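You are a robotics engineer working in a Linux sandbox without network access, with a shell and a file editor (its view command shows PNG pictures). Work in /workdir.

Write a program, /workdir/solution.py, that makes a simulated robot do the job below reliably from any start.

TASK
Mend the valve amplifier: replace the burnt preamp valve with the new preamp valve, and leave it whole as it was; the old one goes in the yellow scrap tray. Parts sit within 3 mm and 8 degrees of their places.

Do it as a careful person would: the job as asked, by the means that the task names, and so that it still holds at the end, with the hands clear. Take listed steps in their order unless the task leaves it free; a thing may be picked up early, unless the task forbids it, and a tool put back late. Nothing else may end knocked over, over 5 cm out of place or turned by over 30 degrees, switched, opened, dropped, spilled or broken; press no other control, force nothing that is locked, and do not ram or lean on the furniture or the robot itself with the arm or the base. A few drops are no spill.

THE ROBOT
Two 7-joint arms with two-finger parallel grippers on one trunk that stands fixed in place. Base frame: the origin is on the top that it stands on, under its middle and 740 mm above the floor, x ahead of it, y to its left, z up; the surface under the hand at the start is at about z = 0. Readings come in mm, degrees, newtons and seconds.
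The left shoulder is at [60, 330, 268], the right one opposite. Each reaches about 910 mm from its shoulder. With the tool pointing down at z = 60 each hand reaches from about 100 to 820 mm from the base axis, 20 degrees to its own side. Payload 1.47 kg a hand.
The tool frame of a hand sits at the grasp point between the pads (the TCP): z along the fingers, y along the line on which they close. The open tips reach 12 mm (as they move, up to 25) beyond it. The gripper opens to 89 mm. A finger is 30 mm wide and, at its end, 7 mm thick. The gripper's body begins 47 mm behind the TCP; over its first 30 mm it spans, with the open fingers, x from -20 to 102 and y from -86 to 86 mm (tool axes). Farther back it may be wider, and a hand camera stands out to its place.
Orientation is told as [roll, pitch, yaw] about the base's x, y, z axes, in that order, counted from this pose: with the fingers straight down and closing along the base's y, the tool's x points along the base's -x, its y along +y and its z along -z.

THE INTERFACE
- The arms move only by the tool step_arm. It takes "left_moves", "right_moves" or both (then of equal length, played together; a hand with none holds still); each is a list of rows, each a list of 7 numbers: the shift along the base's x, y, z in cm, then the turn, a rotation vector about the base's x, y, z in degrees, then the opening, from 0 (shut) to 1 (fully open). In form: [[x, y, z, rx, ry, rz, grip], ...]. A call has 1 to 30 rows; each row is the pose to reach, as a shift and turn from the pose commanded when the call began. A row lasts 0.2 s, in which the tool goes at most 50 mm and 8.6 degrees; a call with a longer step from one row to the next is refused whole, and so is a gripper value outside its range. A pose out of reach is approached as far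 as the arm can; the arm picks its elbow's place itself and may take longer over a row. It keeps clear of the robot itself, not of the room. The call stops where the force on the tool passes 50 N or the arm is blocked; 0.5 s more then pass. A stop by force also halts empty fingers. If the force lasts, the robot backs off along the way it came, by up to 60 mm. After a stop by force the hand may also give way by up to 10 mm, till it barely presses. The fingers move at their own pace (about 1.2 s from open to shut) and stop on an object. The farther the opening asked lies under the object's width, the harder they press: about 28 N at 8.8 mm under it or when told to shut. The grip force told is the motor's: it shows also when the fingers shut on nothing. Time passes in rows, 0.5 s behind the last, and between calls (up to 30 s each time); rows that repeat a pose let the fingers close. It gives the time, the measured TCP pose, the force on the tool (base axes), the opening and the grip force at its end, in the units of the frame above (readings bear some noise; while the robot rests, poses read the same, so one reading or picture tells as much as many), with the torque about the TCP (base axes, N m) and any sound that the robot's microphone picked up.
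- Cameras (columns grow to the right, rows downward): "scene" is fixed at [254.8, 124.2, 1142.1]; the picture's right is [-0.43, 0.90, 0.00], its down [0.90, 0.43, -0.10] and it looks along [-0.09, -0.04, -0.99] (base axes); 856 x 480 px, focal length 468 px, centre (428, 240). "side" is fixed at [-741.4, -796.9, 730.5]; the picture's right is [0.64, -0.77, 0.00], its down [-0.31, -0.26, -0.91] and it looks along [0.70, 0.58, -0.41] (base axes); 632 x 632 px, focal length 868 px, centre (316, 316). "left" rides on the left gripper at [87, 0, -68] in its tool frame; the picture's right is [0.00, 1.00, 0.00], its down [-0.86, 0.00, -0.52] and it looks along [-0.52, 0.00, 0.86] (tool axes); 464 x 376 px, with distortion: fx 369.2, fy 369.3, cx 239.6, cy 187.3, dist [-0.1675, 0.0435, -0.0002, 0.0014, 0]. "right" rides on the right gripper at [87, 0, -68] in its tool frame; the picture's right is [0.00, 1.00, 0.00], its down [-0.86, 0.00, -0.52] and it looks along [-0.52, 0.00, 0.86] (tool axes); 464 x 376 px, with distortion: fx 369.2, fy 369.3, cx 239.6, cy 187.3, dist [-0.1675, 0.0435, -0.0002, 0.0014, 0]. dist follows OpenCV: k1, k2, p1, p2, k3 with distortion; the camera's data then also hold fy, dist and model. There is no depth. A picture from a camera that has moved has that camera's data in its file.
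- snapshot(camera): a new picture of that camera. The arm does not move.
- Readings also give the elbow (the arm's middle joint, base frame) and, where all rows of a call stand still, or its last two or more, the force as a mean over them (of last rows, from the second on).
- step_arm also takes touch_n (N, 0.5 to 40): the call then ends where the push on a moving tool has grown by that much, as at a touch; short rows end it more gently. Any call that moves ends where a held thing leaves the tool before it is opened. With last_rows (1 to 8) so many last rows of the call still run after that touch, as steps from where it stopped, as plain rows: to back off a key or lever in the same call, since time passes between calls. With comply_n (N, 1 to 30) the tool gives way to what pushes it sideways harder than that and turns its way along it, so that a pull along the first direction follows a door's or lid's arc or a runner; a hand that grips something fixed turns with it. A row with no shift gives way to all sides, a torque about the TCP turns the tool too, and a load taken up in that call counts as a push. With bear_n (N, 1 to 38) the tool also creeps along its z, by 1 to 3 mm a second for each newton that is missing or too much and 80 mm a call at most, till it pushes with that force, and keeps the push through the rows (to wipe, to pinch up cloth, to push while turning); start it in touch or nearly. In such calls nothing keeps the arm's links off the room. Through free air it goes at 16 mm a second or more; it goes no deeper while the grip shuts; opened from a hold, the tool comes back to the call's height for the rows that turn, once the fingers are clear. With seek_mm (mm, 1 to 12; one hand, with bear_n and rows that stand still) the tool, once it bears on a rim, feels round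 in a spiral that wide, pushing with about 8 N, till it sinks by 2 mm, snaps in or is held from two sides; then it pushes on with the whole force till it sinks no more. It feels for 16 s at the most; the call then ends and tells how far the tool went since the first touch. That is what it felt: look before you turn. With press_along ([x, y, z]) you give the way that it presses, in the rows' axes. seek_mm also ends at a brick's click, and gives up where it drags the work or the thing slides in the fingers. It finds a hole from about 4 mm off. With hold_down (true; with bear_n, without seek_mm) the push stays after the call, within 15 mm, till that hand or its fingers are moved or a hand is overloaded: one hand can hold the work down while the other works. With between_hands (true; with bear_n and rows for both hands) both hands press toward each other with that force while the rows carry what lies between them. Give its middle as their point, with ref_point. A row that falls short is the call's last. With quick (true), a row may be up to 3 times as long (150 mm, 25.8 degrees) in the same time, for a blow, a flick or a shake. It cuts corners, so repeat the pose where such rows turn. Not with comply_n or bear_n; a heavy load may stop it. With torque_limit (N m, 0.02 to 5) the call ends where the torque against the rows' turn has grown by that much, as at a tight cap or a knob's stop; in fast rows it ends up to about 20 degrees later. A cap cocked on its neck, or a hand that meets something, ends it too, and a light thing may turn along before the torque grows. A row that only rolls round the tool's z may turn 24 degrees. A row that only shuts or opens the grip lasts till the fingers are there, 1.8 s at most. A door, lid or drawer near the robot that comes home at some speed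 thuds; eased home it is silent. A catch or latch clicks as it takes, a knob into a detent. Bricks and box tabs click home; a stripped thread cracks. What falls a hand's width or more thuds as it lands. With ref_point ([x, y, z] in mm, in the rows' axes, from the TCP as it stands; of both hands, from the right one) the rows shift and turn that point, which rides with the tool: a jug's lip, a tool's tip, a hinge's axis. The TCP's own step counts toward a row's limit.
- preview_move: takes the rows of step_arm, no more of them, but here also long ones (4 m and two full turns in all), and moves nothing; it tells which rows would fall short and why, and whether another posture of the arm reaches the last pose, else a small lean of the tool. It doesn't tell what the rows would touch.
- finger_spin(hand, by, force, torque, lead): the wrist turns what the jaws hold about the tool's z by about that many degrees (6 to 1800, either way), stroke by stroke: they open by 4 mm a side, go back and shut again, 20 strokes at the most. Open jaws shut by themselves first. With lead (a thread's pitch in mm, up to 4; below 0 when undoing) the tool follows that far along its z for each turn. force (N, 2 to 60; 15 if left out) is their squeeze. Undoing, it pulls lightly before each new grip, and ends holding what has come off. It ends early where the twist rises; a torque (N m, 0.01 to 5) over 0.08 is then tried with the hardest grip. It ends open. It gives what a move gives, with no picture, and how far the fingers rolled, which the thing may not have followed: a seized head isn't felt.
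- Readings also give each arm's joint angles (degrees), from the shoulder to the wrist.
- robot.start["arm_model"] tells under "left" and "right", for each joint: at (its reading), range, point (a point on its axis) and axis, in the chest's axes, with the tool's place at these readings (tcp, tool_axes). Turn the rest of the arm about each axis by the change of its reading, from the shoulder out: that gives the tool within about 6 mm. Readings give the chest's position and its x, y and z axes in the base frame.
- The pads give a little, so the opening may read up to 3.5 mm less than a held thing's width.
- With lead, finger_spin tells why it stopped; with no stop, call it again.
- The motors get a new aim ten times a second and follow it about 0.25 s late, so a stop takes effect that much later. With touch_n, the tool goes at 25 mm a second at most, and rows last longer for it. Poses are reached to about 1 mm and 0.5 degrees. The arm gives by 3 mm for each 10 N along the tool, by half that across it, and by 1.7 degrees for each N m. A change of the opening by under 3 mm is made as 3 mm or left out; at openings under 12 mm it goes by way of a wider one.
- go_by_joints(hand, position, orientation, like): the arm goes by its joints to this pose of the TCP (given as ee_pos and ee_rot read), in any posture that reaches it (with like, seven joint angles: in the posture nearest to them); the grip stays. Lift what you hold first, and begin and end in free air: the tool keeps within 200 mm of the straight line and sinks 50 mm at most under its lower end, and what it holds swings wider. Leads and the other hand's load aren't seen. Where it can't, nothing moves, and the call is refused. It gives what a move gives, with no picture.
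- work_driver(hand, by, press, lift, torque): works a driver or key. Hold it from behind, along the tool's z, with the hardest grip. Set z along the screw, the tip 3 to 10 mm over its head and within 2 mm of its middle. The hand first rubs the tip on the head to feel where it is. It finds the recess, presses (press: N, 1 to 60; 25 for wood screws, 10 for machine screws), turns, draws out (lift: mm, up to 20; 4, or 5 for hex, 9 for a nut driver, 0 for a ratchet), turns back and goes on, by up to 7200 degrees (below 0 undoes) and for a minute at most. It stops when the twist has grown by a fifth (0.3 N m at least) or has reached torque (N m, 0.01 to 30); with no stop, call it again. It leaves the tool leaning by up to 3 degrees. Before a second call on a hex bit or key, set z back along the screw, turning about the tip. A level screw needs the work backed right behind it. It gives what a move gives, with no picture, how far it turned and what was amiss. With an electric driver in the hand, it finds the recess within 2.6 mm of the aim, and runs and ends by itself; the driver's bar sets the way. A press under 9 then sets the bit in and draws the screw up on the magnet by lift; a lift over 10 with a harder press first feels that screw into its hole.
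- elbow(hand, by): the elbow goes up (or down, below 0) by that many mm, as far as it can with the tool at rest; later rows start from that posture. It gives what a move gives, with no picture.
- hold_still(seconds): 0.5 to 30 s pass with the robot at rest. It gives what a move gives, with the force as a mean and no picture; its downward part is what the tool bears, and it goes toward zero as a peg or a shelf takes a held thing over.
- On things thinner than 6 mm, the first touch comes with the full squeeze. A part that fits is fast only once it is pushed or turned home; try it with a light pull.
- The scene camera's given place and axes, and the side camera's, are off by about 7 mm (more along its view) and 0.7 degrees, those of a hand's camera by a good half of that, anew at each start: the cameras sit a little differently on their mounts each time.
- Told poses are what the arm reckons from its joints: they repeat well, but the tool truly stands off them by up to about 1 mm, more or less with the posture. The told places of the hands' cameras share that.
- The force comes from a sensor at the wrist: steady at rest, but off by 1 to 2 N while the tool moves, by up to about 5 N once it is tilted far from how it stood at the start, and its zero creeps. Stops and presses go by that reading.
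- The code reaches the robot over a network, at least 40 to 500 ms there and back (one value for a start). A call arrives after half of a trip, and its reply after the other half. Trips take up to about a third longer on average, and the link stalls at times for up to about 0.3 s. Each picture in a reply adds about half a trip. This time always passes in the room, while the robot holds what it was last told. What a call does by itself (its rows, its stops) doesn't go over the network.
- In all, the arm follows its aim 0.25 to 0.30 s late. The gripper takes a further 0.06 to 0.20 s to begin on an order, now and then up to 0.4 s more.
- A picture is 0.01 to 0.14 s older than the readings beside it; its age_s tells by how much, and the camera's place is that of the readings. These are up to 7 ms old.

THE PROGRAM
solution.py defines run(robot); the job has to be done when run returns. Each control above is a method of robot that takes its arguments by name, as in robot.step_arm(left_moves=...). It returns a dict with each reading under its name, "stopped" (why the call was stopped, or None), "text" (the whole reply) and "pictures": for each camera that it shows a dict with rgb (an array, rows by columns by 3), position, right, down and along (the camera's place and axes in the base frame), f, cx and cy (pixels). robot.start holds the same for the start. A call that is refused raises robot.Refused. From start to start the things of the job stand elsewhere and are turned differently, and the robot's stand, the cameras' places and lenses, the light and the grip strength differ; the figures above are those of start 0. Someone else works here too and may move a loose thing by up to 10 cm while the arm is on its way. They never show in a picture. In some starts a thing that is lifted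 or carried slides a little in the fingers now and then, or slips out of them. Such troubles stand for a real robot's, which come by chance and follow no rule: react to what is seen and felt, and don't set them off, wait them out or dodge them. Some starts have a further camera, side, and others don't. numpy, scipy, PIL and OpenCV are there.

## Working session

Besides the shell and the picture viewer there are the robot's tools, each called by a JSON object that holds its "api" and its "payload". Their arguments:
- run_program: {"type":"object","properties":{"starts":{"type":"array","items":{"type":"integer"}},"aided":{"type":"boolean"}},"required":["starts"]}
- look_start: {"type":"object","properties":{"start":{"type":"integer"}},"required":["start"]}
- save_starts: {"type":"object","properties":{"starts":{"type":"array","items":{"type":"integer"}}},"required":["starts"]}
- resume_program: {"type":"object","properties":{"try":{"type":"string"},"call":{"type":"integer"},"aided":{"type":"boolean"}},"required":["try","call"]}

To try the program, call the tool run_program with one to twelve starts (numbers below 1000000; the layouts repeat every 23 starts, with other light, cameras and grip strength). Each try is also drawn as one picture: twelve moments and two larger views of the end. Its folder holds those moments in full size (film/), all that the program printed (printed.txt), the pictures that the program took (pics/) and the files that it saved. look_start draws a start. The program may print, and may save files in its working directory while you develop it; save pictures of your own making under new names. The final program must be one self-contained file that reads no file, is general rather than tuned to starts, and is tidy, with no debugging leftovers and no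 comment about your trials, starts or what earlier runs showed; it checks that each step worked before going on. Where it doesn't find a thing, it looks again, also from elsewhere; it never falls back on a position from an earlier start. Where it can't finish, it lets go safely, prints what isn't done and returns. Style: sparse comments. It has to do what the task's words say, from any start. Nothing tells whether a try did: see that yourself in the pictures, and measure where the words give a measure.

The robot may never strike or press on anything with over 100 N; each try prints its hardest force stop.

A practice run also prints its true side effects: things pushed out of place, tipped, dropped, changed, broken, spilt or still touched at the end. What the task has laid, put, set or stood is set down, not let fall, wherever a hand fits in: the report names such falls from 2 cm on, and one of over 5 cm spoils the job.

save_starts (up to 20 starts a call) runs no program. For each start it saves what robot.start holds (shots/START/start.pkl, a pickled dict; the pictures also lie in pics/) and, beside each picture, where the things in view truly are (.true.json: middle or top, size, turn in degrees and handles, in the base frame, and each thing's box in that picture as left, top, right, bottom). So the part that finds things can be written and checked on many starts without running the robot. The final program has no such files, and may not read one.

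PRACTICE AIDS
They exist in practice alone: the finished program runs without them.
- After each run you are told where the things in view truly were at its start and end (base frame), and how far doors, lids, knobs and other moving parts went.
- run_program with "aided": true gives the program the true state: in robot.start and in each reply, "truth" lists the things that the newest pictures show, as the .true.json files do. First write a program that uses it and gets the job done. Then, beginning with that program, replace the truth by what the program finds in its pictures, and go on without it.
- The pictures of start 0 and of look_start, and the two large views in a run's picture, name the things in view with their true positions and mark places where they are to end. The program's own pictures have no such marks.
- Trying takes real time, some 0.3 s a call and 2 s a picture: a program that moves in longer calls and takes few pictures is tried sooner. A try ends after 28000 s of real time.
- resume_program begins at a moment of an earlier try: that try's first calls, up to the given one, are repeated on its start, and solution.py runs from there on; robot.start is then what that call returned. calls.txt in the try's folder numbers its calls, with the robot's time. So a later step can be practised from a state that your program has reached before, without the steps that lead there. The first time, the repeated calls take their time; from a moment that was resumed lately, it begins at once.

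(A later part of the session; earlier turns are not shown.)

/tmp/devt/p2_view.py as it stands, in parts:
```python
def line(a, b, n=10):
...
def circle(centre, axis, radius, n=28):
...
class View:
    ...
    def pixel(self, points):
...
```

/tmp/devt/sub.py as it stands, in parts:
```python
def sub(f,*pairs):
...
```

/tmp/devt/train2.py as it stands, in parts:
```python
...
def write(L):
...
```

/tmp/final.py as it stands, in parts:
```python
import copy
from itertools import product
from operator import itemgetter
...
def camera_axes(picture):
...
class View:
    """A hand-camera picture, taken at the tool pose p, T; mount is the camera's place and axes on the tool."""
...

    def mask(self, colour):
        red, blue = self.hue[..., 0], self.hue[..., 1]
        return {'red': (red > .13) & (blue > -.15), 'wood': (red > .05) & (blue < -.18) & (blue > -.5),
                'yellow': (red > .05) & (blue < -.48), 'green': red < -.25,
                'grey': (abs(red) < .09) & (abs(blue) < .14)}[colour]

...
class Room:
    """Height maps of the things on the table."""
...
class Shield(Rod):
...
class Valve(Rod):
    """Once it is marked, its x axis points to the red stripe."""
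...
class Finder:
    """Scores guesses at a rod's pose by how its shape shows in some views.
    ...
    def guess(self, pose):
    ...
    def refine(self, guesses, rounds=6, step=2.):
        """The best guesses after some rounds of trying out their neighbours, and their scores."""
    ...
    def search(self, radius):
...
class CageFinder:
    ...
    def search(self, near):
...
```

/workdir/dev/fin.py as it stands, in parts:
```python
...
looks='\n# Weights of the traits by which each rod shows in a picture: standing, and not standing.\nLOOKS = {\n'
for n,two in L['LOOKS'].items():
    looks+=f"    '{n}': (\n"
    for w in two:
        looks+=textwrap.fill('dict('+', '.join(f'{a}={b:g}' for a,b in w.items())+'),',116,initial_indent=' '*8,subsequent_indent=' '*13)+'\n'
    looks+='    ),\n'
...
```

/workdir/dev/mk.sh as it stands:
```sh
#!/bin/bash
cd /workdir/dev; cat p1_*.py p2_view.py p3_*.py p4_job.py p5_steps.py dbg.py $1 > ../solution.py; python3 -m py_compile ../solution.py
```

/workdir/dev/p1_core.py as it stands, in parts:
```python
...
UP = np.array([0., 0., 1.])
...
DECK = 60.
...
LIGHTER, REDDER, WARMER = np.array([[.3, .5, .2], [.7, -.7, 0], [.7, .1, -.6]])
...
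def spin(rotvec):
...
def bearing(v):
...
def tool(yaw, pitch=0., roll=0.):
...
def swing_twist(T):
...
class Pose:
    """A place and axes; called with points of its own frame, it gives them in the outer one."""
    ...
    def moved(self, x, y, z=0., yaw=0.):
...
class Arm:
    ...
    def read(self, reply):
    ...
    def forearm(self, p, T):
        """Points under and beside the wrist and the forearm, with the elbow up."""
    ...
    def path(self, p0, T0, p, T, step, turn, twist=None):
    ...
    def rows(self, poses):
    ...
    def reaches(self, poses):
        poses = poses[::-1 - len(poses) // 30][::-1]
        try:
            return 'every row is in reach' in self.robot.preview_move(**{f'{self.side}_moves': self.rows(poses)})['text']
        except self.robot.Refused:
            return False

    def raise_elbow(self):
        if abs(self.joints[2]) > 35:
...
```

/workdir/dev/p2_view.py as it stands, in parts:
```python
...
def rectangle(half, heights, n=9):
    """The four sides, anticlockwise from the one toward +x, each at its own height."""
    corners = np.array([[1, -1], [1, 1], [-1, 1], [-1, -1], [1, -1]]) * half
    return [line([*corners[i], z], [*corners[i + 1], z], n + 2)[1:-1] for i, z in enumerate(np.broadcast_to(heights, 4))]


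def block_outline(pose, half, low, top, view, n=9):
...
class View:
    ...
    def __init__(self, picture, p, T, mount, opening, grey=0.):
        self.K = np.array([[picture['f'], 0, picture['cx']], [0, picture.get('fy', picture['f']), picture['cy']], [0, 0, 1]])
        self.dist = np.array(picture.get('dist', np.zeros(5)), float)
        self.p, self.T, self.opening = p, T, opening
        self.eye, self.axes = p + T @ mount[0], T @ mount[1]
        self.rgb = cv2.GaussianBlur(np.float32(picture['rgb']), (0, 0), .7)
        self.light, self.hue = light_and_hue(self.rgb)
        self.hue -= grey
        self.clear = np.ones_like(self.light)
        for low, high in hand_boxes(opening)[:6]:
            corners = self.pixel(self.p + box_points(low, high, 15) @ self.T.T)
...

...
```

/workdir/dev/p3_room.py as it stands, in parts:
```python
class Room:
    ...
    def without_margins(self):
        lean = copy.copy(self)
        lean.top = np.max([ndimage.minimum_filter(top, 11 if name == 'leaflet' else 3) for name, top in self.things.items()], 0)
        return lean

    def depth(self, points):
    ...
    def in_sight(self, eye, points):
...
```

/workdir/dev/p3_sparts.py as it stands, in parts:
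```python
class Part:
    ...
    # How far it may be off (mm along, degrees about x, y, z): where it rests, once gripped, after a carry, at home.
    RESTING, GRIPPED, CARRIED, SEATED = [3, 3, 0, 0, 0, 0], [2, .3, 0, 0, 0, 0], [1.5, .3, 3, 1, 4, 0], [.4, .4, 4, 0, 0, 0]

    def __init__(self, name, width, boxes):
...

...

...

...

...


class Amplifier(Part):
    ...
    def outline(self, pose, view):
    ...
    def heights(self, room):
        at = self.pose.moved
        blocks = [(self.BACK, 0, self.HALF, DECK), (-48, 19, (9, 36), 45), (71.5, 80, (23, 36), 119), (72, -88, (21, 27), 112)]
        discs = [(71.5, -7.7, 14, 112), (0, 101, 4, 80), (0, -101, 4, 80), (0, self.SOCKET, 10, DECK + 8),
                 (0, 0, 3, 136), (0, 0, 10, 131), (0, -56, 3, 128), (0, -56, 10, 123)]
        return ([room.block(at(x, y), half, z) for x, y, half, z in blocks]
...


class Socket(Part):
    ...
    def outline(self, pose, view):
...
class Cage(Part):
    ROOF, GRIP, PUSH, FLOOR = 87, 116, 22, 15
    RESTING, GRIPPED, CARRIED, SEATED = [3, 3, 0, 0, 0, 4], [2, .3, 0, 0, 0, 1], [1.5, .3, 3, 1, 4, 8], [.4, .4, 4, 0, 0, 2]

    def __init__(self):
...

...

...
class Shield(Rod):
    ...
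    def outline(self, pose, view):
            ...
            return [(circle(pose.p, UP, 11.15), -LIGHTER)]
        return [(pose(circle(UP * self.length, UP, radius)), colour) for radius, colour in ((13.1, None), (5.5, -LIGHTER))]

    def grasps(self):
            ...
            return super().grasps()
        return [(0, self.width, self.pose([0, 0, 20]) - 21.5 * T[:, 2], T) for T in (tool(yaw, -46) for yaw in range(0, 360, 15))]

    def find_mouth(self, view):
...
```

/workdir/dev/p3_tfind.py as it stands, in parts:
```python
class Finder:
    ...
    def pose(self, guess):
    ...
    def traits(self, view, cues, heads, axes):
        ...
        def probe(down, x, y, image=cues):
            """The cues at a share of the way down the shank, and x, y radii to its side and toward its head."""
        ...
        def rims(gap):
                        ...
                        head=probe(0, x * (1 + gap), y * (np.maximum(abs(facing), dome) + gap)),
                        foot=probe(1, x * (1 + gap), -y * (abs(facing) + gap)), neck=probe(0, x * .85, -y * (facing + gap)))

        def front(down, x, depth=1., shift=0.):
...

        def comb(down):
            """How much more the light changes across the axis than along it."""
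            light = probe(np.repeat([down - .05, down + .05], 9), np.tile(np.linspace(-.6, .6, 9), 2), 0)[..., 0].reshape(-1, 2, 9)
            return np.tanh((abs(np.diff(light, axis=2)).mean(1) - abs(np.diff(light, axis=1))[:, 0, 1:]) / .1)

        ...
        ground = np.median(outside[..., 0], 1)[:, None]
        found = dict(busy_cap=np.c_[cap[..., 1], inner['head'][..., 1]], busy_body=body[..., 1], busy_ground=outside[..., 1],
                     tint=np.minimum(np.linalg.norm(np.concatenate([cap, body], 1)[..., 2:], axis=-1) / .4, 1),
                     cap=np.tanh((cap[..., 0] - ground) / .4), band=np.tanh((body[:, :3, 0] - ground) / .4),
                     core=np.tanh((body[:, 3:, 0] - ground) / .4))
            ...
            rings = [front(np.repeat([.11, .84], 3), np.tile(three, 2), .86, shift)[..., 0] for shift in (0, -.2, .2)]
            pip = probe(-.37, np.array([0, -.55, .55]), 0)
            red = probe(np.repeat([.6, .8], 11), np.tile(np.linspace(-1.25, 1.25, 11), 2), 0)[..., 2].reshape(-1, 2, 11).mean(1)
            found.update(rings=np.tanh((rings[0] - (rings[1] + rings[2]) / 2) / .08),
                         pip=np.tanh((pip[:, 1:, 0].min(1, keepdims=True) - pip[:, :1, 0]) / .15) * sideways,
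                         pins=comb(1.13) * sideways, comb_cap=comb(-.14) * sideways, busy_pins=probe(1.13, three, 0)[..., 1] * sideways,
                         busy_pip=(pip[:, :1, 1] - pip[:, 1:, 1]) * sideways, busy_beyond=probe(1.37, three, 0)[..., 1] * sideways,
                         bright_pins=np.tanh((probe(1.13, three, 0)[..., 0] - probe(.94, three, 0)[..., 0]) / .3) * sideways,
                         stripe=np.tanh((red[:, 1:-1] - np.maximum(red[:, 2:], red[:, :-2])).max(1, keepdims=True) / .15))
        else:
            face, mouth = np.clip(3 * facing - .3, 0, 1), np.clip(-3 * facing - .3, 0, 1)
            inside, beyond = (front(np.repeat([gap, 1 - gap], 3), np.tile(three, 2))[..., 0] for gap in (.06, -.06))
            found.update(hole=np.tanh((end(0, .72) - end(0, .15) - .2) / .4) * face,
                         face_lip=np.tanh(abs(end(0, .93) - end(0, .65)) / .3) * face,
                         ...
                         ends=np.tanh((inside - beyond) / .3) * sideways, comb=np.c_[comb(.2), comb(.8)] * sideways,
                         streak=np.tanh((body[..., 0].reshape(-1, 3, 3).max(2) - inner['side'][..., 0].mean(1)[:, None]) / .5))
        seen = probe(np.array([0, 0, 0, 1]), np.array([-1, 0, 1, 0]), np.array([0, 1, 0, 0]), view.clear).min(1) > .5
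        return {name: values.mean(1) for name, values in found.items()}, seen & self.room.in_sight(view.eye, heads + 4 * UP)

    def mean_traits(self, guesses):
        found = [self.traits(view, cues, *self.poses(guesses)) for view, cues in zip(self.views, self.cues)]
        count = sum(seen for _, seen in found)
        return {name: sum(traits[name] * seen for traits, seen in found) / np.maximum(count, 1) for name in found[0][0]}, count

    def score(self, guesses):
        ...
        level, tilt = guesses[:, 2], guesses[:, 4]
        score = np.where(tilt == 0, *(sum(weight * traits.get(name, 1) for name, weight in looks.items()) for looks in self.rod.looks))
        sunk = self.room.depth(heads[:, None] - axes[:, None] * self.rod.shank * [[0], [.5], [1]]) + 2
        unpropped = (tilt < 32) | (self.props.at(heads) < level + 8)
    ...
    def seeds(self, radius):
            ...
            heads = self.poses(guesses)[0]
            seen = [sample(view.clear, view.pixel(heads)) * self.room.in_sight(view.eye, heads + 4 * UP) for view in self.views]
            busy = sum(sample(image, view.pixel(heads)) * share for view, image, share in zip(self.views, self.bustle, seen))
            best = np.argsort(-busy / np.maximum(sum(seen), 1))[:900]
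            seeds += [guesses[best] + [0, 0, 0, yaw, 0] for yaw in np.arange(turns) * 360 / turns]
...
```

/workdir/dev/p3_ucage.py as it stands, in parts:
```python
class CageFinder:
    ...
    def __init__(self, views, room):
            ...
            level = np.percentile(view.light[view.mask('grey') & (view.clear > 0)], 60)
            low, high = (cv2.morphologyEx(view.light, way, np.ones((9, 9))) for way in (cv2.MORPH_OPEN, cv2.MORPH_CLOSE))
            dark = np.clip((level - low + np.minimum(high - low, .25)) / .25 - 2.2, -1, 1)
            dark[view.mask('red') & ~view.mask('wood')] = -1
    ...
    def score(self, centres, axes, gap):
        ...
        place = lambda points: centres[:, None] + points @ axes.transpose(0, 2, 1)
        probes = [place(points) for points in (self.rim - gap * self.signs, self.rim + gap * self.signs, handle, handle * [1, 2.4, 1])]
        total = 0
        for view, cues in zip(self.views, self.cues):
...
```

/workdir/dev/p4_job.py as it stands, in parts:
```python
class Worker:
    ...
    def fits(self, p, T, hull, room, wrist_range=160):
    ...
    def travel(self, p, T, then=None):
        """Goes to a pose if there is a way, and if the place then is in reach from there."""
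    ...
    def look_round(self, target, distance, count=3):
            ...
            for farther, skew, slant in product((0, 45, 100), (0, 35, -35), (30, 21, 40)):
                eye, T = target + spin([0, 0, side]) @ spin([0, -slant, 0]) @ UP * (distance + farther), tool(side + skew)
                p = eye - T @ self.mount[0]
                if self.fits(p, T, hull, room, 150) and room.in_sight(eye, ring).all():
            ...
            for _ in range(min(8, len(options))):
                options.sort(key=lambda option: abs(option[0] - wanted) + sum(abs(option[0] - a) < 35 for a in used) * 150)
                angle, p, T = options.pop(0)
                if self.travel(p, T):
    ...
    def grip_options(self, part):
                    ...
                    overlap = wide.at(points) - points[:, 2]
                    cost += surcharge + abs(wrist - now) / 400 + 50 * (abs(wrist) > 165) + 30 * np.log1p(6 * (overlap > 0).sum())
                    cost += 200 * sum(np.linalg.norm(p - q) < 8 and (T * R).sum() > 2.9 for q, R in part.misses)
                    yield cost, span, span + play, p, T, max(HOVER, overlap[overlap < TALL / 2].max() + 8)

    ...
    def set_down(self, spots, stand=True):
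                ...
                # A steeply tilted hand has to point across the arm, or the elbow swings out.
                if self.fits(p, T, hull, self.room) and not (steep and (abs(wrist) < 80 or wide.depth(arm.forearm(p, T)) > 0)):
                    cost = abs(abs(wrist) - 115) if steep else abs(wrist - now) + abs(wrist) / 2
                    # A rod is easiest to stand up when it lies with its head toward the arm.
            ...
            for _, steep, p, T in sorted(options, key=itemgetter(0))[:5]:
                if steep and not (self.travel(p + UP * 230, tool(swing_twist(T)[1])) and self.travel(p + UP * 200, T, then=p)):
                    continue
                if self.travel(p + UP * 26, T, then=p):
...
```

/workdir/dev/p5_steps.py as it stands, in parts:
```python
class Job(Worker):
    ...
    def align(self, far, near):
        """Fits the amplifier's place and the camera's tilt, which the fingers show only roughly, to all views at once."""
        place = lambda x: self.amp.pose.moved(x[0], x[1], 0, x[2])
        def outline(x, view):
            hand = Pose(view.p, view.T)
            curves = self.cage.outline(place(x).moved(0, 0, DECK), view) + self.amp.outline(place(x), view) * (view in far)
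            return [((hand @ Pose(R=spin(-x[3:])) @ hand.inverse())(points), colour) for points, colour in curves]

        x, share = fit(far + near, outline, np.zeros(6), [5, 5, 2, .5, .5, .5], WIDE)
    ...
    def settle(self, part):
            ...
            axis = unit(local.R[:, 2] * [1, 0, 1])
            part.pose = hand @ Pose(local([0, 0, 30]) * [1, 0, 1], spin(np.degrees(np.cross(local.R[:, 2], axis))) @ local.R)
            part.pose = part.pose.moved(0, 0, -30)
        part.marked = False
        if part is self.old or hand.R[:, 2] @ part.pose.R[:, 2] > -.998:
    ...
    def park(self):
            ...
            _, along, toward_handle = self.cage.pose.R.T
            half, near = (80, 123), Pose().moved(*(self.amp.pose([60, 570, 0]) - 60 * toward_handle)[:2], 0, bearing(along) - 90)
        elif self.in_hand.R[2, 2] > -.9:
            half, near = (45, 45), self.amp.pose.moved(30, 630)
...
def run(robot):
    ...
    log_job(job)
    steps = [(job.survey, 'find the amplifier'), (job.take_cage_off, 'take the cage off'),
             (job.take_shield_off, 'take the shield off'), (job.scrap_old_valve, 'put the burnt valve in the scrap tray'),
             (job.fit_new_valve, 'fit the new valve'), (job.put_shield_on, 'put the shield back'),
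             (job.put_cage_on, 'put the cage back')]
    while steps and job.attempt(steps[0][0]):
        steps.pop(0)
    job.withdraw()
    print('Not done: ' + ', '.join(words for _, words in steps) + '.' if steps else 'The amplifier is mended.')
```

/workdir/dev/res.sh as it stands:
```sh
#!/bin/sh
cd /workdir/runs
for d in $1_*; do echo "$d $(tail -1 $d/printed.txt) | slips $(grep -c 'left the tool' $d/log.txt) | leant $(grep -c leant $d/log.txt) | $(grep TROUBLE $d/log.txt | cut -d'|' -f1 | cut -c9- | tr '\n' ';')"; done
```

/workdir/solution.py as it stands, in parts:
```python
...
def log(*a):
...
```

```bash
cd /workdir/dev; ./res.sh 049; grep -n "TROUBLE" -B32 -A12 /workdir/runs/049_start319/log.txt | cut -c1-210
```

```text
049_start312 The amplifier is mended. | slips 0 | leant 0 | 
049_start313 The amplifier is mended. | slips 0 | leant 0 | 
049_start314 The amplifier is mended. | slips 0 | leant 0 | 
049_start315 The amplifier is mended. | slips 0 | leant 0 | 
049_start316 The amplifier is mended. | slips 0 | leant 0 | 
049_start317 The amplifier is mended. | slips 2 | leant 0 | the cage did not come up ;
049_start318 The amplifier is mended. | slips 0 | leant 0 | 
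049_start319 The amplifier is mended. | slips 0 | leant 0 | the new valve does not sit right ;
049_start320 The amplifier is mended. | slips 0 | leant 0 | 
049_start321 The amplifier is mended. | slips 0 | leant 0 | 
049_start322 The amplifier is mended. | slips 0 | leant 0 | 
049_start323 The amplifier is mended. | slips 0 | leant 0 | 
126-123 snap new_valve_over
127-sight [0.05 0.29 0.  ] 3.19 | T [302.0, -137.0, 27.0] 17.0 0
128-124 step l t 246.4 [303.9, -135.3, 89.4] [0.1, -0.1, 97.4] F [0.1, 0.0, -0.1] M [-0.01, 0.01, 0.0] w 38.8 J [64, 20, -2, 114, 1, 45, -21]  
129-125 step l t 249.4 [303.3, -135.8, 48.5] [0.1, -0.1, 97.4] F [-0.1, 0.3, 0.0] M [-0.06, -0.03, 0.0] w 38.8 J [66, 25, -3, 115, 2, 39, -22] {'touch_n': 4} 
130-126 step l t 251.2 [303.3, -135.7, 48.5] [0.0, -0.1, 97.4] F [-0.1, 0.2, 0.0] M [-0.05, -0.04, 0.0] w 21.2 J [66, 25, -3, 115, 2, 39, -22]  
131-127 snap new_valve_grip
132-stripe [0.86] 8 | T [303.0, -137.0, 27.0] 17.0 2
133-refit new valve 1 [ 0.68  0.    0.   -0.   -0.    0.33] 0.7 | T [303.0, -137.0, 27.0] 17.0 2
134-128 step l t 254.5 [303.0, -135.5, 74.2] [0.1, -0.1, 97.4] F [-0.3, 0.0, -0.4] M [-0.02, -0.06, 0.0] w 21.2 J [66, 22, -3, 114, 2, 43, -21]  
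135-130 step l t 260.1 [134.9, 126.3, 152.5] [0.1, 0.0, -7.5] F [-0.1, 0.0, -0.2] M [-0.02, -0.03, 0.0] w 21.2 J [74, -51, -4, 169, -3, 62, -114]  
136-131 snap socket
137-refit socket 1 [-0.06 -0.11 -0.   -0.    0.    0.  ] 1.0 | T [135.0, 126.0, 132.0] -87.0 2
138-stripe [0.9] 0 | T [135.0, 126.0, 132.0] -87.0 2
139-refit new valve 1 [-0.    0.   -0.3  -0.   -0.    0.12] 0.98 | T [135.0, 126.0, 132.0] -87.0 2
140-refit new valve 1 [-0.    0.   -0.34 -0.   -0.    0.22] 0.98 | T [135.0, 126.0, 132.0] -87.0 2
141-refit new valve 1 [-0.    0.   -0.33 -0.   -0.    0.21] 0.98 | T [135.0, 126.0, 132.0] -87.0 2
142-refit new valve 1 [-0.    0.    7.45 -0.   -0.    1.26] 0.46 | T [135.0, 126.0, 132.0] -87.0 2
143-refit new valve 1 [-0.    0.    7.69 -0.   -0.    1.25] 0.52 | T [135.0, 126.0, 132.0] -87.0 2
144-refit new valve 1 [-0.0e+00  0.0e+00  1.6e+01 -0.0e+00 -0.0e+00  1.0e-02] 0.0 | T [135.0, 126.0, 132.0] -87.0 2
145-refit new valve 1 [-0.    0.   -0.37 -0.   -0.    0.2 ] 0.98 | T [135.0, 126.0, 132.0] -87.0 2
146-132 step l t 262.9 [134.5, 126.4, 126.8] [0.1, 0.0, -7.4] F [-0.1, 0.0, -0.3] M [-0.02, -0.02, 0.01] w 20.8 J [73, -49, -4, 172, -4, 56, -114]  
147-133 step l t 265.0 [135.3, 125.5, 117.3] [0.1, -0.1, -7.4] F [0.3, 0.2, 0.0] M [-0.04, -0.05, 0.0] w 20.8 J [73, -47, -4, 173, -4, 53, -114] {'touch_n': 4} ["stopped in row 6 (left hand): the force on the t
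148-134 step l t 267.9 [135.4, 125.2, 109.7] [0.4, -0.1, -7.4] F [0.2, 9.1, 17.9] M [0.26, 0.0, 0.0] w 20.8 J [73, -45, -4, 174, -4, 51, -114] {'bear_n': 16} ['heard: snap']
149-135 step l t 269.3 [135.4, 125.6, 109.7] [0.1, -0.2, -7.4] F [1.3, 1.9, 6.4] M [0.0, -0.08, 0.0] w 20.8 J [73, -46, -4, 174, -4, 51, -114]  
150-136 step l t 271.2 [135.5, 125.6, 109.7] [0.1, -0.1, -7.5] F [-0.1, 0.0, -0.2] M [-0.01, -0.03, 0.01] w 34.4 J [73, -46, -4, 174, -4, 51, -114]  
151-137 step l t 273.2 [134.3, 126.4, 148.7] [0.1, -0.1, -7.5] F [-0.1, 0.1, -0.4] M [-0.04, -0.03, 0.0] w 34.4 J [74, -51, -4, 170, -4, 61, -114]  
152-138 snap new_valve_home
153-139 step l t 275.1 [134.5, 126.1, 149.5] [0.1, -0.1, -0.1] F [-0.3, 0.0, -0.4] M [0.0, -0.05, 0.0] w 34.4 J [72, -51, -2, 170, -2, 61, -108]  
154-140 snap new_valve_home
155-stripe [0.83] 6 | T [135.0, 126.0, 89.0] -87.0 1
156-refit new valve 1 [ 0.    0.    1.96  0.   -0.   -0.75] 1.0 | T [135.0, 126.0, 89.0] -87.0 1
157-off [-0.   -0.    1.96] 5.25 1.0 | T [135.0, 126.0, 89.0] -87.0 1
158:TROUBLE the new valve does not sit right | T [135.0, 126.0, 89.0] -87.0 1
159-141 step l t 278.9 [134.4, 126.7, 248.9] [0.1, -0.1, -0.1] F [-0.1, 0.1, -0.2] M [-0.03, -0.02, 0.0] w 34.4 J [72, -55, -2, 155, -1, 80, -108]  
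160-142 step l t 280.0 [134.5, 126.6, 248.9] [0.1, -0.1, -0.1] F [0.1, 0.0, -0.3] M [-0.01, 0.0, -0.01] w 34.4 J [72, -54, -2, 155, -1, 80, -108]  
161-144 step l t 282.3 [134.3, 125.8, 152.0] [0.2, 0.0, -0.1] F [-0.2, 0.3, -0.2] M [-0.07, -0.03, 0.01] w 34.4 J [72, -51, -2, 169, -2, 62, -108]  
162-145 snap new_valve_over
163-refit socket 1 [ 0.64 -0.08  0.    0.   -0.   -0.  ] 0.61 | T [135.0, 126.0, 89.0] -87.0 1
164-146 step l t 284.3 [134.3, 125.8, 152.1] [0.1, -0.1, -0.1] F [-0.1, 0.2, 0.0] M [-0.05, -0.03, 0.0] w 34.4 J [72, -51, -2, 169, -2, 62, -108]  
165-147 step l t 287.2 [134.4, 125.2, 110.0] [0.2, -0.1, -0.1] F [-0.2, 0.2, -0.3] M [-0.04, -0.05, 0.0] w 34.4 J [72, -45, -3, 174, -2, 51, -108] {'touch_n': 4} 
166-148 step l t 289.0 [134.4, 125.5, 110.1] [0.2, 0.0, -0.1] F [-0.1, 1.5, 0.2] M [0.0, -0.02, -0.01] w 21.2 J [72, -46, -3, 174, -2, 51, -108]  
167-149 snap new_valve_grip
168-stripe [0.82] 354 | T [135.0, 125.0, 89.0] -87.0 1
169-refit new valve 1 [ 0.27 -0.    0.   -0.   -0.   -0.51] 0.71 | T [135.0, 125.0, 89.0] -87.0 1
170-150 step l t 293.4 [134.5, 125.8, 176.3] [0.1, -0.1, -0.1] F [-0.1, 0.1, -0.4] M [-0.04, -0.01, 0.0] w 21.2 J [72, -53, -2, 166, -2, 67, -108]  ['heard: pop']
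```

```bash
cd /workdir/dev; cat > /tmp/wrap.py <<'EOF'
import sys; sys.path.insert(0,'/workdir/dev')
from sub import sub
sub('p1_core.py',
"""        try:
            return 'every row is in reach' in self.robot.preview_move(**{f'{self.side}_moves': self.rows(poses)})['text']
        except self.robot.Refused:
            return False
""","""        try:
            reply = self.robot.preview_move(**{f'{self.side}_moves': self.rows(poses)})
        except self.robot.Refused:
            return False
        return 'every row is in reach' in reply['text']
""")
sub('p2_view.py',
"""    return [line([*corners[i], z], [*corners[i + 1], z], n + 2)[1:-1] for i, z in enumerate(np.broadcast_to(heights, 4))]
""","""    return [line([*corners[i], z], [*corners[i + 1], z], n + 2)[1:-1]
            for i, z in enumerate(np.broadcast_to(heights, 4))]
""",
"""        self.K = np.array([[picture['f'], 0, picture['cx']], [0, picture.get('fy', picture['f']), picture['cy']], [0, 0, 1]])
""","""        fx, fy = picture['f'], picture.get('fy', picture['f'])
        self.K = np.array([[fx, 0, picture['cx']], [0, fy, picture['cy']], [0, 0, 1]])
""")
sub('p3_room.py',
"""        lean.top = np.max([ndimage.minimum_filter(top, 11 if name == 'leaflet' else 3) for name, top in self.things.items()], 0)
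""","""        lean.top = np.max([ndimage.minimum_filter(top, 11 if name == 'leaflet' else 3)
                           for name, top in self.things.items()], 0)
""")
sub('p3_sparts.py',
"""    RESTING, GRIPPED, CARRIED, SEATED = [3, 3, 0, 0, 0, 0], [2, .3, 0, 0, 0, 0], [1.5, .3, 3, 1, 4, 0], [.4, .4, 4, 0, 0, 0]
""","""    RESTING, GRIPPED = [3, 3, 0, 0, 0, 0], [2, .3, 0, 0, 0, 0]
    CARRIED, SEATED = [1.5, .3, 3, 1, 4, 0], [.4, .4, 4, 0, 0, 0]
""",
"""    RESTING, GRIPPED, CARRIED, SEATED = [3, 3, 0, 0, 0, 4], [2, .3, 0, 0, 0, 1], [1.5, .3, 3, 1, 4, 8], [.4, .4, 4, 0, 0, 2]
""","""    RESTING, GRIPPED = [3, 3, 0, 0, 0, 4], [2, .3, 0, 0, 0, 1]
    CARRIED, SEATED = [1.5, .3, 3, 1, 4, 8], [.4, .4, 4, 0, 0, 2]
""",
"""(-48, 19, (9, 36), 45), (71.5, 80, (23, 36), 119), (72, -88, (21, 27), 112)]
""","""(-48, 19, (9, 36), 45),
                  (71.5, 80, (23, 36), 119), (72, -88, (21, 27), 112)]
""",
"""        return [(pose(circle(UP * self.length, UP, radius)), colour) for radius, colour in ((13.1, None), (5.5, -LIGHTER))]
""","""        rims = (13.1, None), (5.5, -LIGHTER)
        return [(pose(circle(UP * self.length, UP, radius)), colour) for radius, colour in rims]
""",
"""        return [(0, self.width, self.pose([0, 0, 20]) - 21.5 * T[:, 2], T) for T in (tool(yaw, -46) for yaw in range(0, 360, 15))]
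""","""        slants = [tool(yaw, -46) for yaw in range(0, 360, 15)]
        return [(0, self.width, self.pose([0, 0, 20]) - 21.5 * T[:, 2], T) for T in slants]
""")
sub('p3_tfind.py',
"""-y * (abs(facing) + gap)), neck=probe(""","""-y * (abs(facing) + gap)),
                        neck=probe(""",
"""            light = probe(np.repeat([down - .05, down + .05], 9), np.tile(np.linspace(-.6, .6, 9), 2), 0)[..., 0].reshape(-1, 2, 9)
""","""            light = bands([down - .05, down + .05], .6, 9)[..., 0]
""",
"""        def comb(down):
""","""        def bands(downs, half, n):
            return probe(np.repeat(downs, n), np.tile(np.linspace(-half, half, n), 2), 0).reshape(len(heads), 2, n, -1)

        def comb(down):
""",
"""        found = dict(busy_cap=np.c_[cap[..., 1], inner['head'][..., 1]], busy_body=body[..., 1], busy_ground=outside[..., 1],
""","""        found = dict(busy_cap=np.c_[cap[..., 1], inner['head'][..., 1]],
                     busy_body=body[..., 1], busy_ground=outside[..., 1],
""",
"""            pip = probe(-.37, np.array([0, -.55, .55]), 0)
            red = probe(np.repeat([.6, .8], 11), np.tile(np.linspace(-1.25, 1.25, 11), 2), 0)[..., 2].reshape(-1, 2, 11).mean(1)
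""","""            pip, pins = probe(-.37, np.array([0, -.55, .55]), 0), probe(1.13, three, 0)
            red = bands([.6, .8], 1.25, 11)[..., 2].mean(1)
            ridge = red[:, 1:-1] - np.maximum(red[:, 2:], red[:, :-2])
""",
"""                         pins=comb(1.13) * sideways, comb_cap=comb(-.14) * sideways, busy_pins=probe(1.13, three, 0)[..., 1] * sideways,
                         busy_pip=(pip[:, :1, 1] - pip[:, 1:, 1]) * sideways, busy_beyond=probe(1.37, three, 0)[..., 1] * sideways,
                         bright_pins=np.tanh((probe(1.13, three, 0)[..., 0] - probe(.94, three, 0)[..., 0]) / .3) * sideways,
                         stripe=np.tanh((red[:, 1:-1] - np.maximum(red[:, 2:], red[:, :-2])).max(1, keepdims=True) / .15))
""","""                         pins=comb(1.13) * sideways, comb_cap=comb(-.14) * sideways, busy_pins=pins[..., 1] * sideways,
                         busy_pip=(pip[:, :1, 1] - pip[:, 1:, 1]) * sideways,
                         busy_beyond=probe(1.37, three, 0)[..., 1] * sideways,
                         bright_pins=np.tanh((pins[..., 0] - probe(.94, three, 0)[..., 0]) / .3) * sideways,
                         stripe=np.tanh(ridge.max(1, keepdims=True) / .15))
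""",
"""            found.update(hole=""","""            shine = body[..., 0].reshape(-1, 3, 3).max(2) - inner['side'][..., 0].mean(1)[:, None]
            found.update(hole=""",
"""streak=np.tanh((body[..., 0].reshape(-1, 3, 3).max(2) - inner['side'][..., 0].mean(1)[:, None]) / .5))""",
"""streak=np.tanh(shine / .5))""",
"""        return {name: values.mean(1) for name, values in found.items()}, seen & self.room.in_sight(view.eye, heads + 4 * UP)
""","""        seen &= self.room.in_sight(view.eye, heads + 4 * UP)
        return {name: values.mean(1) for name, values in found.items()}, seen
""",
"""        return {name: sum(traits[name] * seen for traits, seen in found) / np.maximum(count, 1) for name in found[0][0]}, count
""","""        sums = {name: sum(traits[name] * seen for traits, seen in found) for name in found[0][0]}
        return {name: total / np.maximum(count, 1) for name, total in sums.items()}, count
""",
"""        score = np.where(tilt == 0, *(sum(weight * traits.get(name, 1) for name, weight in looks.items()) for looks in self.rod.looks))
""","""        scores = [sum(weight * traits.get(name, 1) for name, weight in looks.items()) for looks in self.rod.looks]
        score = np.where(tilt == 0, *scores)
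""",
"""self.room.in_sight(view.eye, heads + 4 * UP) for view in self.views]
""","""self.room.in_sight(view.eye, heads + 4 * UP)
                    for view in self.views]
""",
"""view.pixel(heads)) * share for view, image""","""view.pixel(heads)) * share
                       for view, image""")
sub('p3_ucage.py',
"""            low, high = (cv2.morphologyEx(view.light, way, np.ones((9, 9))) for way in (cv2.MORPH_OPEN, cv2.MORPH_CLOSE))
""","""            low = cv2.morphologyEx(view.light, cv2.MORPH_OPEN, np.ones((9, 9)))
            high = cv2.morphologyEx(view.light, cv2.MORPH_CLOSE, np.ones((9, 9)))
""",
"""        probes = [place(points) for points in (self.rim - gap * self.signs, self.rim + gap * self.signs, handle, handle * [1, 2.4, 1])]
""","""        inner, outer = self.rim - gap * self.signs, self.rim + gap * self.signs
        probes = [place(points) for points in (inner, outer, handle, handle * [1, 2.4, 1])]
""")
sub('p4_job.py',
"""                eye, T = target + spin([0, 0, side]) @ spin([0, -slant, 0]) @ UP * (distance + farther), tool(side + skew)
""","""                eye = target + spin([0, 0, side]) @ spin([0, -slant, 0]) @ UP * (distance + farther)
                T = tool(side + skew)
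""",
"""                options.sort(key=lambda option: abs(option[0] - wanted) + sum(abs(option[0] - a) < 35 for a in used) * 150)
""","""                options.sort(key=lambda o: abs(o[0] - wanted) + 150 * sum(abs(o[0] - a) < 35 for a in used))
""",
"""50 * (abs(wrist) > 165) + 30 * np.log1p(6 * (overlap > 0).sum())
""","""50 * (abs(wrist) > 165)
                    cost += 30 * np.log1p(6 * (overlap > 0).sum())
""",
"""                if self.fits(p, T, hull, self.room) and not (steep and (abs(wrist) < 80 or wide.depth(arm.forearm(p, T)) > 0)):
""","""                awkward = steep and (abs(wrist) < 80 or wide.depth(arm.forearm(p, T)) > 0)
                if not awkward and self.fits(p, T, hull, self.room):
""",
"""                if steep and not (self.travel(p + UP * 230, tool(swing_twist(T)[1])) and self.travel(p + UP * 200, T, then=p)):
""","""                plumb = tool(swing_twist(T)[1])
                if steep and not (self.travel(p + UP * 230, plumb) and self.travel(p + UP * 200, T, then=p)):
""")
sub('p5_steps.py',
"""Fits the amplifier's place and the camera's tilt, which the fingers show only roughly, to all views at once.""",
"""Fits the amplifier's place and the camera's tilt to all views at once.""",
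"""            curves = self.cage.outline(place(x).moved(0, 0, DECK), view) + self.amp.outline(place(x), view) * (view in far)
""","""            curves = self.cage.outline(place(x).moved(0, 0, DECK), view)
            curves += self.amp.outline(place(x), view) * (view in far)
""",
"""            part.pose = hand @ Pose(local([0, 0, 30]) * [1, 0, 1], spin(np.degrees(np.cross(local.R[:, 2], axis))) @ local.R)
            part.pose = part.pose.moved(0, 0, -30)
""","""            straight = spin(np.degrees(np.cross(local.R[:, 2], axis))) @ local.R
            part.pose = hand @ Pose(local([0, 0, 30]) * [1, 0, 1], straight).moved(0, 0, -30)
""",
"""            half, near = (80, 123), Pose().moved(*(self.amp.pose([60, 570, 0]) - 60 * toward_handle)[:2], 0, bearing(along) - 90)
""","""            x, y, _ = self.amp.pose([60, 570, 0]) - 60 * toward_handle
            half, near = (80, 123), Pose().moved(x, y, 0, bearing(along) - 90)
""",
"""    steps = [(job.survey, 'find the amplifier'), (job.take_cage_off, 'take the cage off'),
             (job.take_shield_off, 'take the shield off'), (job.scrap_old_valve, 'put the burnt valve in the scrap tray'),
             (job.fit_new_valve, 'fit the new valve'), (job.put_shield_on, 'put the shield back'),
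""","""    steps = [(job.survey, 'find the amplifier'),
             (job.take_cage_off, 'take the cage off'),
             (job.take_shield_off, 'take the shield off'),
             (job.scrap_old_valve, 'put the burnt valve in the scrap tray'),
             (job.fit_new_valve, 'fit the new valve'),
             (job.put_shield_on, 'put the shield back'),
""")
EOF
python3 /tmp/wrap.py; python3 fin.py /tmp/final2.py; awk 'length>120 {print FNR": "length": "$0}' /tmp/final2.py; grep -n "steps" hook_*.py dbg.py | head
cat > /tmp/unused.py <<'EOF'
import ast,sys,builtins
src=open(sys.argv[1]).read(); t=ast.parse(src)
for f in ast.walk(t):
    if isinstance(f,ast.FunctionDef):
        st={n.id for n in ast.walk(f) if isinstance(n,ast.Name) and isinstance(n.ctx,ast.Store)}|{a.arg for a in f.args.args}
        ld={n.id for n in ast.walk(f) if isinstance(n,ast.Name) and isinstance(n.ctx,ast.Load)}
        u=st-ld-{'_','self'}
        if u: print('unused in',f.name,f.lineno,u)
defs={n.name for n in ast.walk(t) if isinstance(n,(ast.FunctionDef,ast.ClassDef))}
used={n.id for n in ast.walk(t) if isinstance(n,ast.Name) and isinstance(n.ctx,ast.Load)}|{n.attr for n in ast.walk(t) if isinstance(n,ast.Attribute) and isinstance(n.ctx,ast.Load)}
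print('unused defs',{d for d in defs-used if not d.startswith('__')})
attrs={n.attr for n in ast.walk(t) if isinstance(n,ast.Attribute) and isinstance(n.ctx,ast.Store)}
print('unused attrs',attrs-used)
stored={n.id for n in ast.walk(t) if isinstance(n,ast.Name) and isinstance(n.ctx,ast.Store)}
print('unused names',stored-used)
args={a.arg for n in ast.walk(t) if isinstance(n,ast.arguments) for a in n.args+[x for x in (n.vararg,n.kwarg) if x]}
imps={(a.asname or a.name) for n in ast.walk(t) if isinstance(n,(ast.Import,ast.ImportFrom)) for a in n.names}
print('unused imports',imps-used)
print('undefined',{n.id for n in ast.walk(t) if isinstance(n,ast.Name)}-stored-defs-args-imps-set(dir(builtins)))
EOF
python3 /tmp/unused.py /tmp/final2.py; grep -n "self\.force\|self\.moment\|arm\.force\|arm\.moment" p*.py dbg.py hook*.py
```

```text
1593 lines; longest 120
unused in outline 393 {'view'}
unused in outline 552 {'view'}
unused in outline 647 {'view'}
unused in outline 678 {'view'}
unused in sight 1358 {'guesses'}
unused defs {'on_plane'}
unused attrs {'moment'}
unused names {'_'}
unused imports set()
undefined set()
p1_core.py:97:        self.pos, self.force, self.moment = get('ee_pos'), get('contact_force'), get('moment')
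```

```bash
cd /workdir/dev; grep -n "on_plane" p*.py dbg.py hook*.py; grep -n "\.force\|\.moment" p*.py dbg.py hook*.py; grep -n "guesses, scores = finder.refine(finder.guess(part.pose)" -A4 p5_steps.py; cat dbg.py
```

```text
p2_view.py:106:    def on_plane(self, uv, z):
p1_core.py:97:        self.pos, self.force, self.moment = get('ee_pos'), get('contact_force'), get('moment')
157:            guesses, scores = finder.refine(finder.guess(part.pose).repeat(6, 0), 4, 1.2)
158-            log('sight', finder.pose(guesses[0]).p - part.pose.p, scores[0])
159-            return Pose() if scores[0] > -6 else None
160-        if part is self.cage and not part.upright():
161-            return Pose()

import pickle as _pk
_D={}
def log(*a):
    if a[0]=='TAG': _D['spy'].tag='_'.join(a[1:]).replace(' ','_'); return
    if a[0] in('found','sight','off','refit','TROUBLE','stripe'): a=a+tuple(_truth(a))
    with open('log.txt','a') as f: print(*[np.round(x,2) if isinstance(x,(np.ndarray,float)) else x for x in a],file=f)
class Spy:
    def __init__(s,r): s.r=r; s.start=r.start; s.Refused=r.Refused; s.n=0; s.truth={}; s.tag=''; s.note(r.start); s.pics=[]; s.last=r.start; _D['spy']=s
    def note(s,o):
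        for t in o.get('truth',[]): s.truth[t['name']+('_top' if 'top' in t else '')]=t
    def __getattr__(s,name):
        def call(**kw):
            s.n+=1
            try: o=getattr(s.r,name)(**kw)
            except s.Refused as e:
                log(s.n,name,'REFUSED',str(e)[:200]); raise
            s.note(o)
            opt={k:v for k,v in kw.items() if not k.endswith('_moves') and k not in('position','orientation','like','hand')}
            h='right' if 'right_moves' in kw or kw.get('hand')=='right' else 'left'
            if name=='snapshot':
                p=dict(o['pictures'][kw['camera']]); p.pop('rgb')
                s.pics.append(dict(n=s.n,tag=s.tag,cam=kw['camera'],pic=p,truth=o.get('truth'),pos=s.last['left_ee_pos'],rot=s.last['left_ee_rot'],w=s.last['left_grip_width']))
                cv2.imwrite(f"v{s.n:03d}_{s.tag}.png",o['pictures'][kw['camera']]['rgb'][...,::-1])
                _pk.dump(s.pics,open('pics.pkl','wb'))
                log(s.n,'snap',s.tag)
            elif name=='preview_move':
                if 'every row is in reach' not in o['text']: log(s.n,'preview',o['text'][:120])
            else:
                s.last=o
                extra=[l[:150] for l in o['text'].split('\n') if not l.startswith(('left_','right_','time','chest','left joints allow','right joints allow'))]
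                log(s.n,name[:4],h[0],'t',o['time'],o[h+'_ee_pos'],o[h+'_ee_rot'],'F',o[h+'_contact_force'],'M',o[h+'_moment'],'w',o[h+'_grip_width'],'J',[int(j) for j in o[h+'_joint angles']],opt or '',extra or '')
            return o
        return call

NAMES={'cage':'valve cage','shield':'valve shield','burnt':'burnt preamp valve','new':'new preamp valve','socket':'new preamp valve'}
def _truth(a):
    s=_D['spy']; t=s.truth.get(NAMES.get(s.tag.split('_')[0]))
    return ['| T',t['centre'],t['yaw'],t['tilt']] if t else []
def log_job(job):
    _D['job']=job
    if 'hook' in globals(): hook(job)
```

```bash
cd /workdir/dev; cat > /tmp/w2.py <<'EOF'
import sys; sys.path.insert(0,'/workdir/dev')
from sub import sub
sub('p1_core.py',"""        self.pos, self.force, self.moment = get('ee_pos'), get('contact_force'), get('moment')
        self.rot = tool(*get('ee_rot')[::-1])
""","""        self.pos, self.rot = get('ee_pos'), tool(*get('ee_rot')[::-1])
""")
s=open('/workdir/dev/p2_view.py').read()
a=s.index("    def on_plane"); b=s.index("    def mask")
print(s[a:b])
open('/workdir/dev/p2_view.py','w').write(s[:a]+s[b:])
sub('p5_steps.py',"""            guesses, scores = finder.refine(finder.guess(part.pose).repeat(6, 0), 4, 1.2)
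            log('sight', finder.pose(guesses[0]).p - part.pose.p, scores[0])
""","""            _, scores = finder.refine(finder.guess(part.pose).repeat(6, 0), 4, 1.2)
            log('sight', scores[0])
""")
sub('p1_core.py',"import copy\n",'''"""Replaces the burnt preamp valve of the amplifier, with the left arm and its camera."""
import copy
''')
EOF
python3 /tmp/w2.py; python3 fin.py; python3 /tmp/unused.py /workdir/solution.py; head -20 /workdir/solution.py
# equivalence of the finder before and after the tidy-up
cat > /tmp/eq.py <<'EOF'
import importlib.util, pickle, numpy as np, cv2, glob
def load(p,n):
    s=importlib.util.spec_from_file_location(n,p); m=importlib.util.module_from_spec(s); s.loader.exec_module(m); return m
A,B=load('/tmp/final.py','a'),load('/workdir/solution.py','b')
import os
d='/workdir/runs/049_start317'
pk=glob.glob(d+'/**/pics.pkl',recursive=True)[0]; d=os.path.dirname(pk)
pics=pickle.load(open(pk,'rb'))
sel=[p for p in pics if p['tag'].startswith('new')][:3]
out=[]
for M in (A,B):
    vs=[]
    for p in sel:
        pic=dict(p['pic'],rgb=cv2.imread(f"{d}/v{p['n']:03d}_{p['tag']}.png")[...,::-1])
        T=M.tool(*p['rot'][::-1]); pos=np.array(p['pos'])
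        mount=T.T@(pic['position']-pos),T.T@M.camera_axes(pic)
        vs.append(M.View(pic,pos,T,mount,p['w']))
    r=[]
    for rod in (M.Valve('new valve'),M.Valve('burnt valve'),M.Shield()):
        g,s=M.Finder(rod,vs,M.Room(),np.array([60,-210,20.])).search(100); r.append(np.r_[g[0],s[0]])
    out.append(np.array(r))
print(out[0].round(2)); print(abs(out[0]-out[1]).max())
EOF
OMP_NUM_THREADS=1 python3 /tmp/eq.py
```

```text
    def on_plane(self, uv, z):
        flat = cv2.undistortPoints(np.float64(uv).reshape(-1, 1, 2), self.K, self.dist)[:, 0]
        rays = np.c_[flat, np.ones(len(flat))] @ self.axes.T
        return self.eye + rays * (z - self.eye[2]) / np.minimum(rays[:, 2:], -.05)


1588 lines; longest 120
unused in outline 388 {'view'}
unused in outline 547 {'view'}
unused in outline 642 {'view'}
unused in outline 673 {'view'}
unused defs set()
unused attrs set()
unused names {'_'}
unused imports set()
undefined set()
"""Replaces the burnt preamp valve of the amplifier, with the left arm and its camera."""
import copy
from itertools import product
from operator import itemgetter

import cv2
import numpy as np
from scipy import ndimage
from scipy.spatial.transform import Rotation

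UP = np.array([0., 0., 1.])
DOWN = np.diag([-1., 1., -1.])
OPEN = 88.9
DECK = 60.
HOVER = 42.
TALL = 800.
NEAR, WIDE, FAR = (7, 4, 2, 2), (12, 7, 4, 2, 2), (20, 12, 7, 4, 2, 2)
LIGHTER, REDDER, WARMER = np.array([[.3, .5, .2], [.7, -.7, 0], [.7, .1, -.6]])

# Weights of the traits by which each rod shows in a picture: standing, and not standing.
[[  23.75 -218.74    0.    180.39   90.      0.55]
 [ 102.88 -271.04    0.     19.41    0.     -5.45]
 [  92.55 -265.34    0.      9.03   90.     -4.56]]
0.0
```

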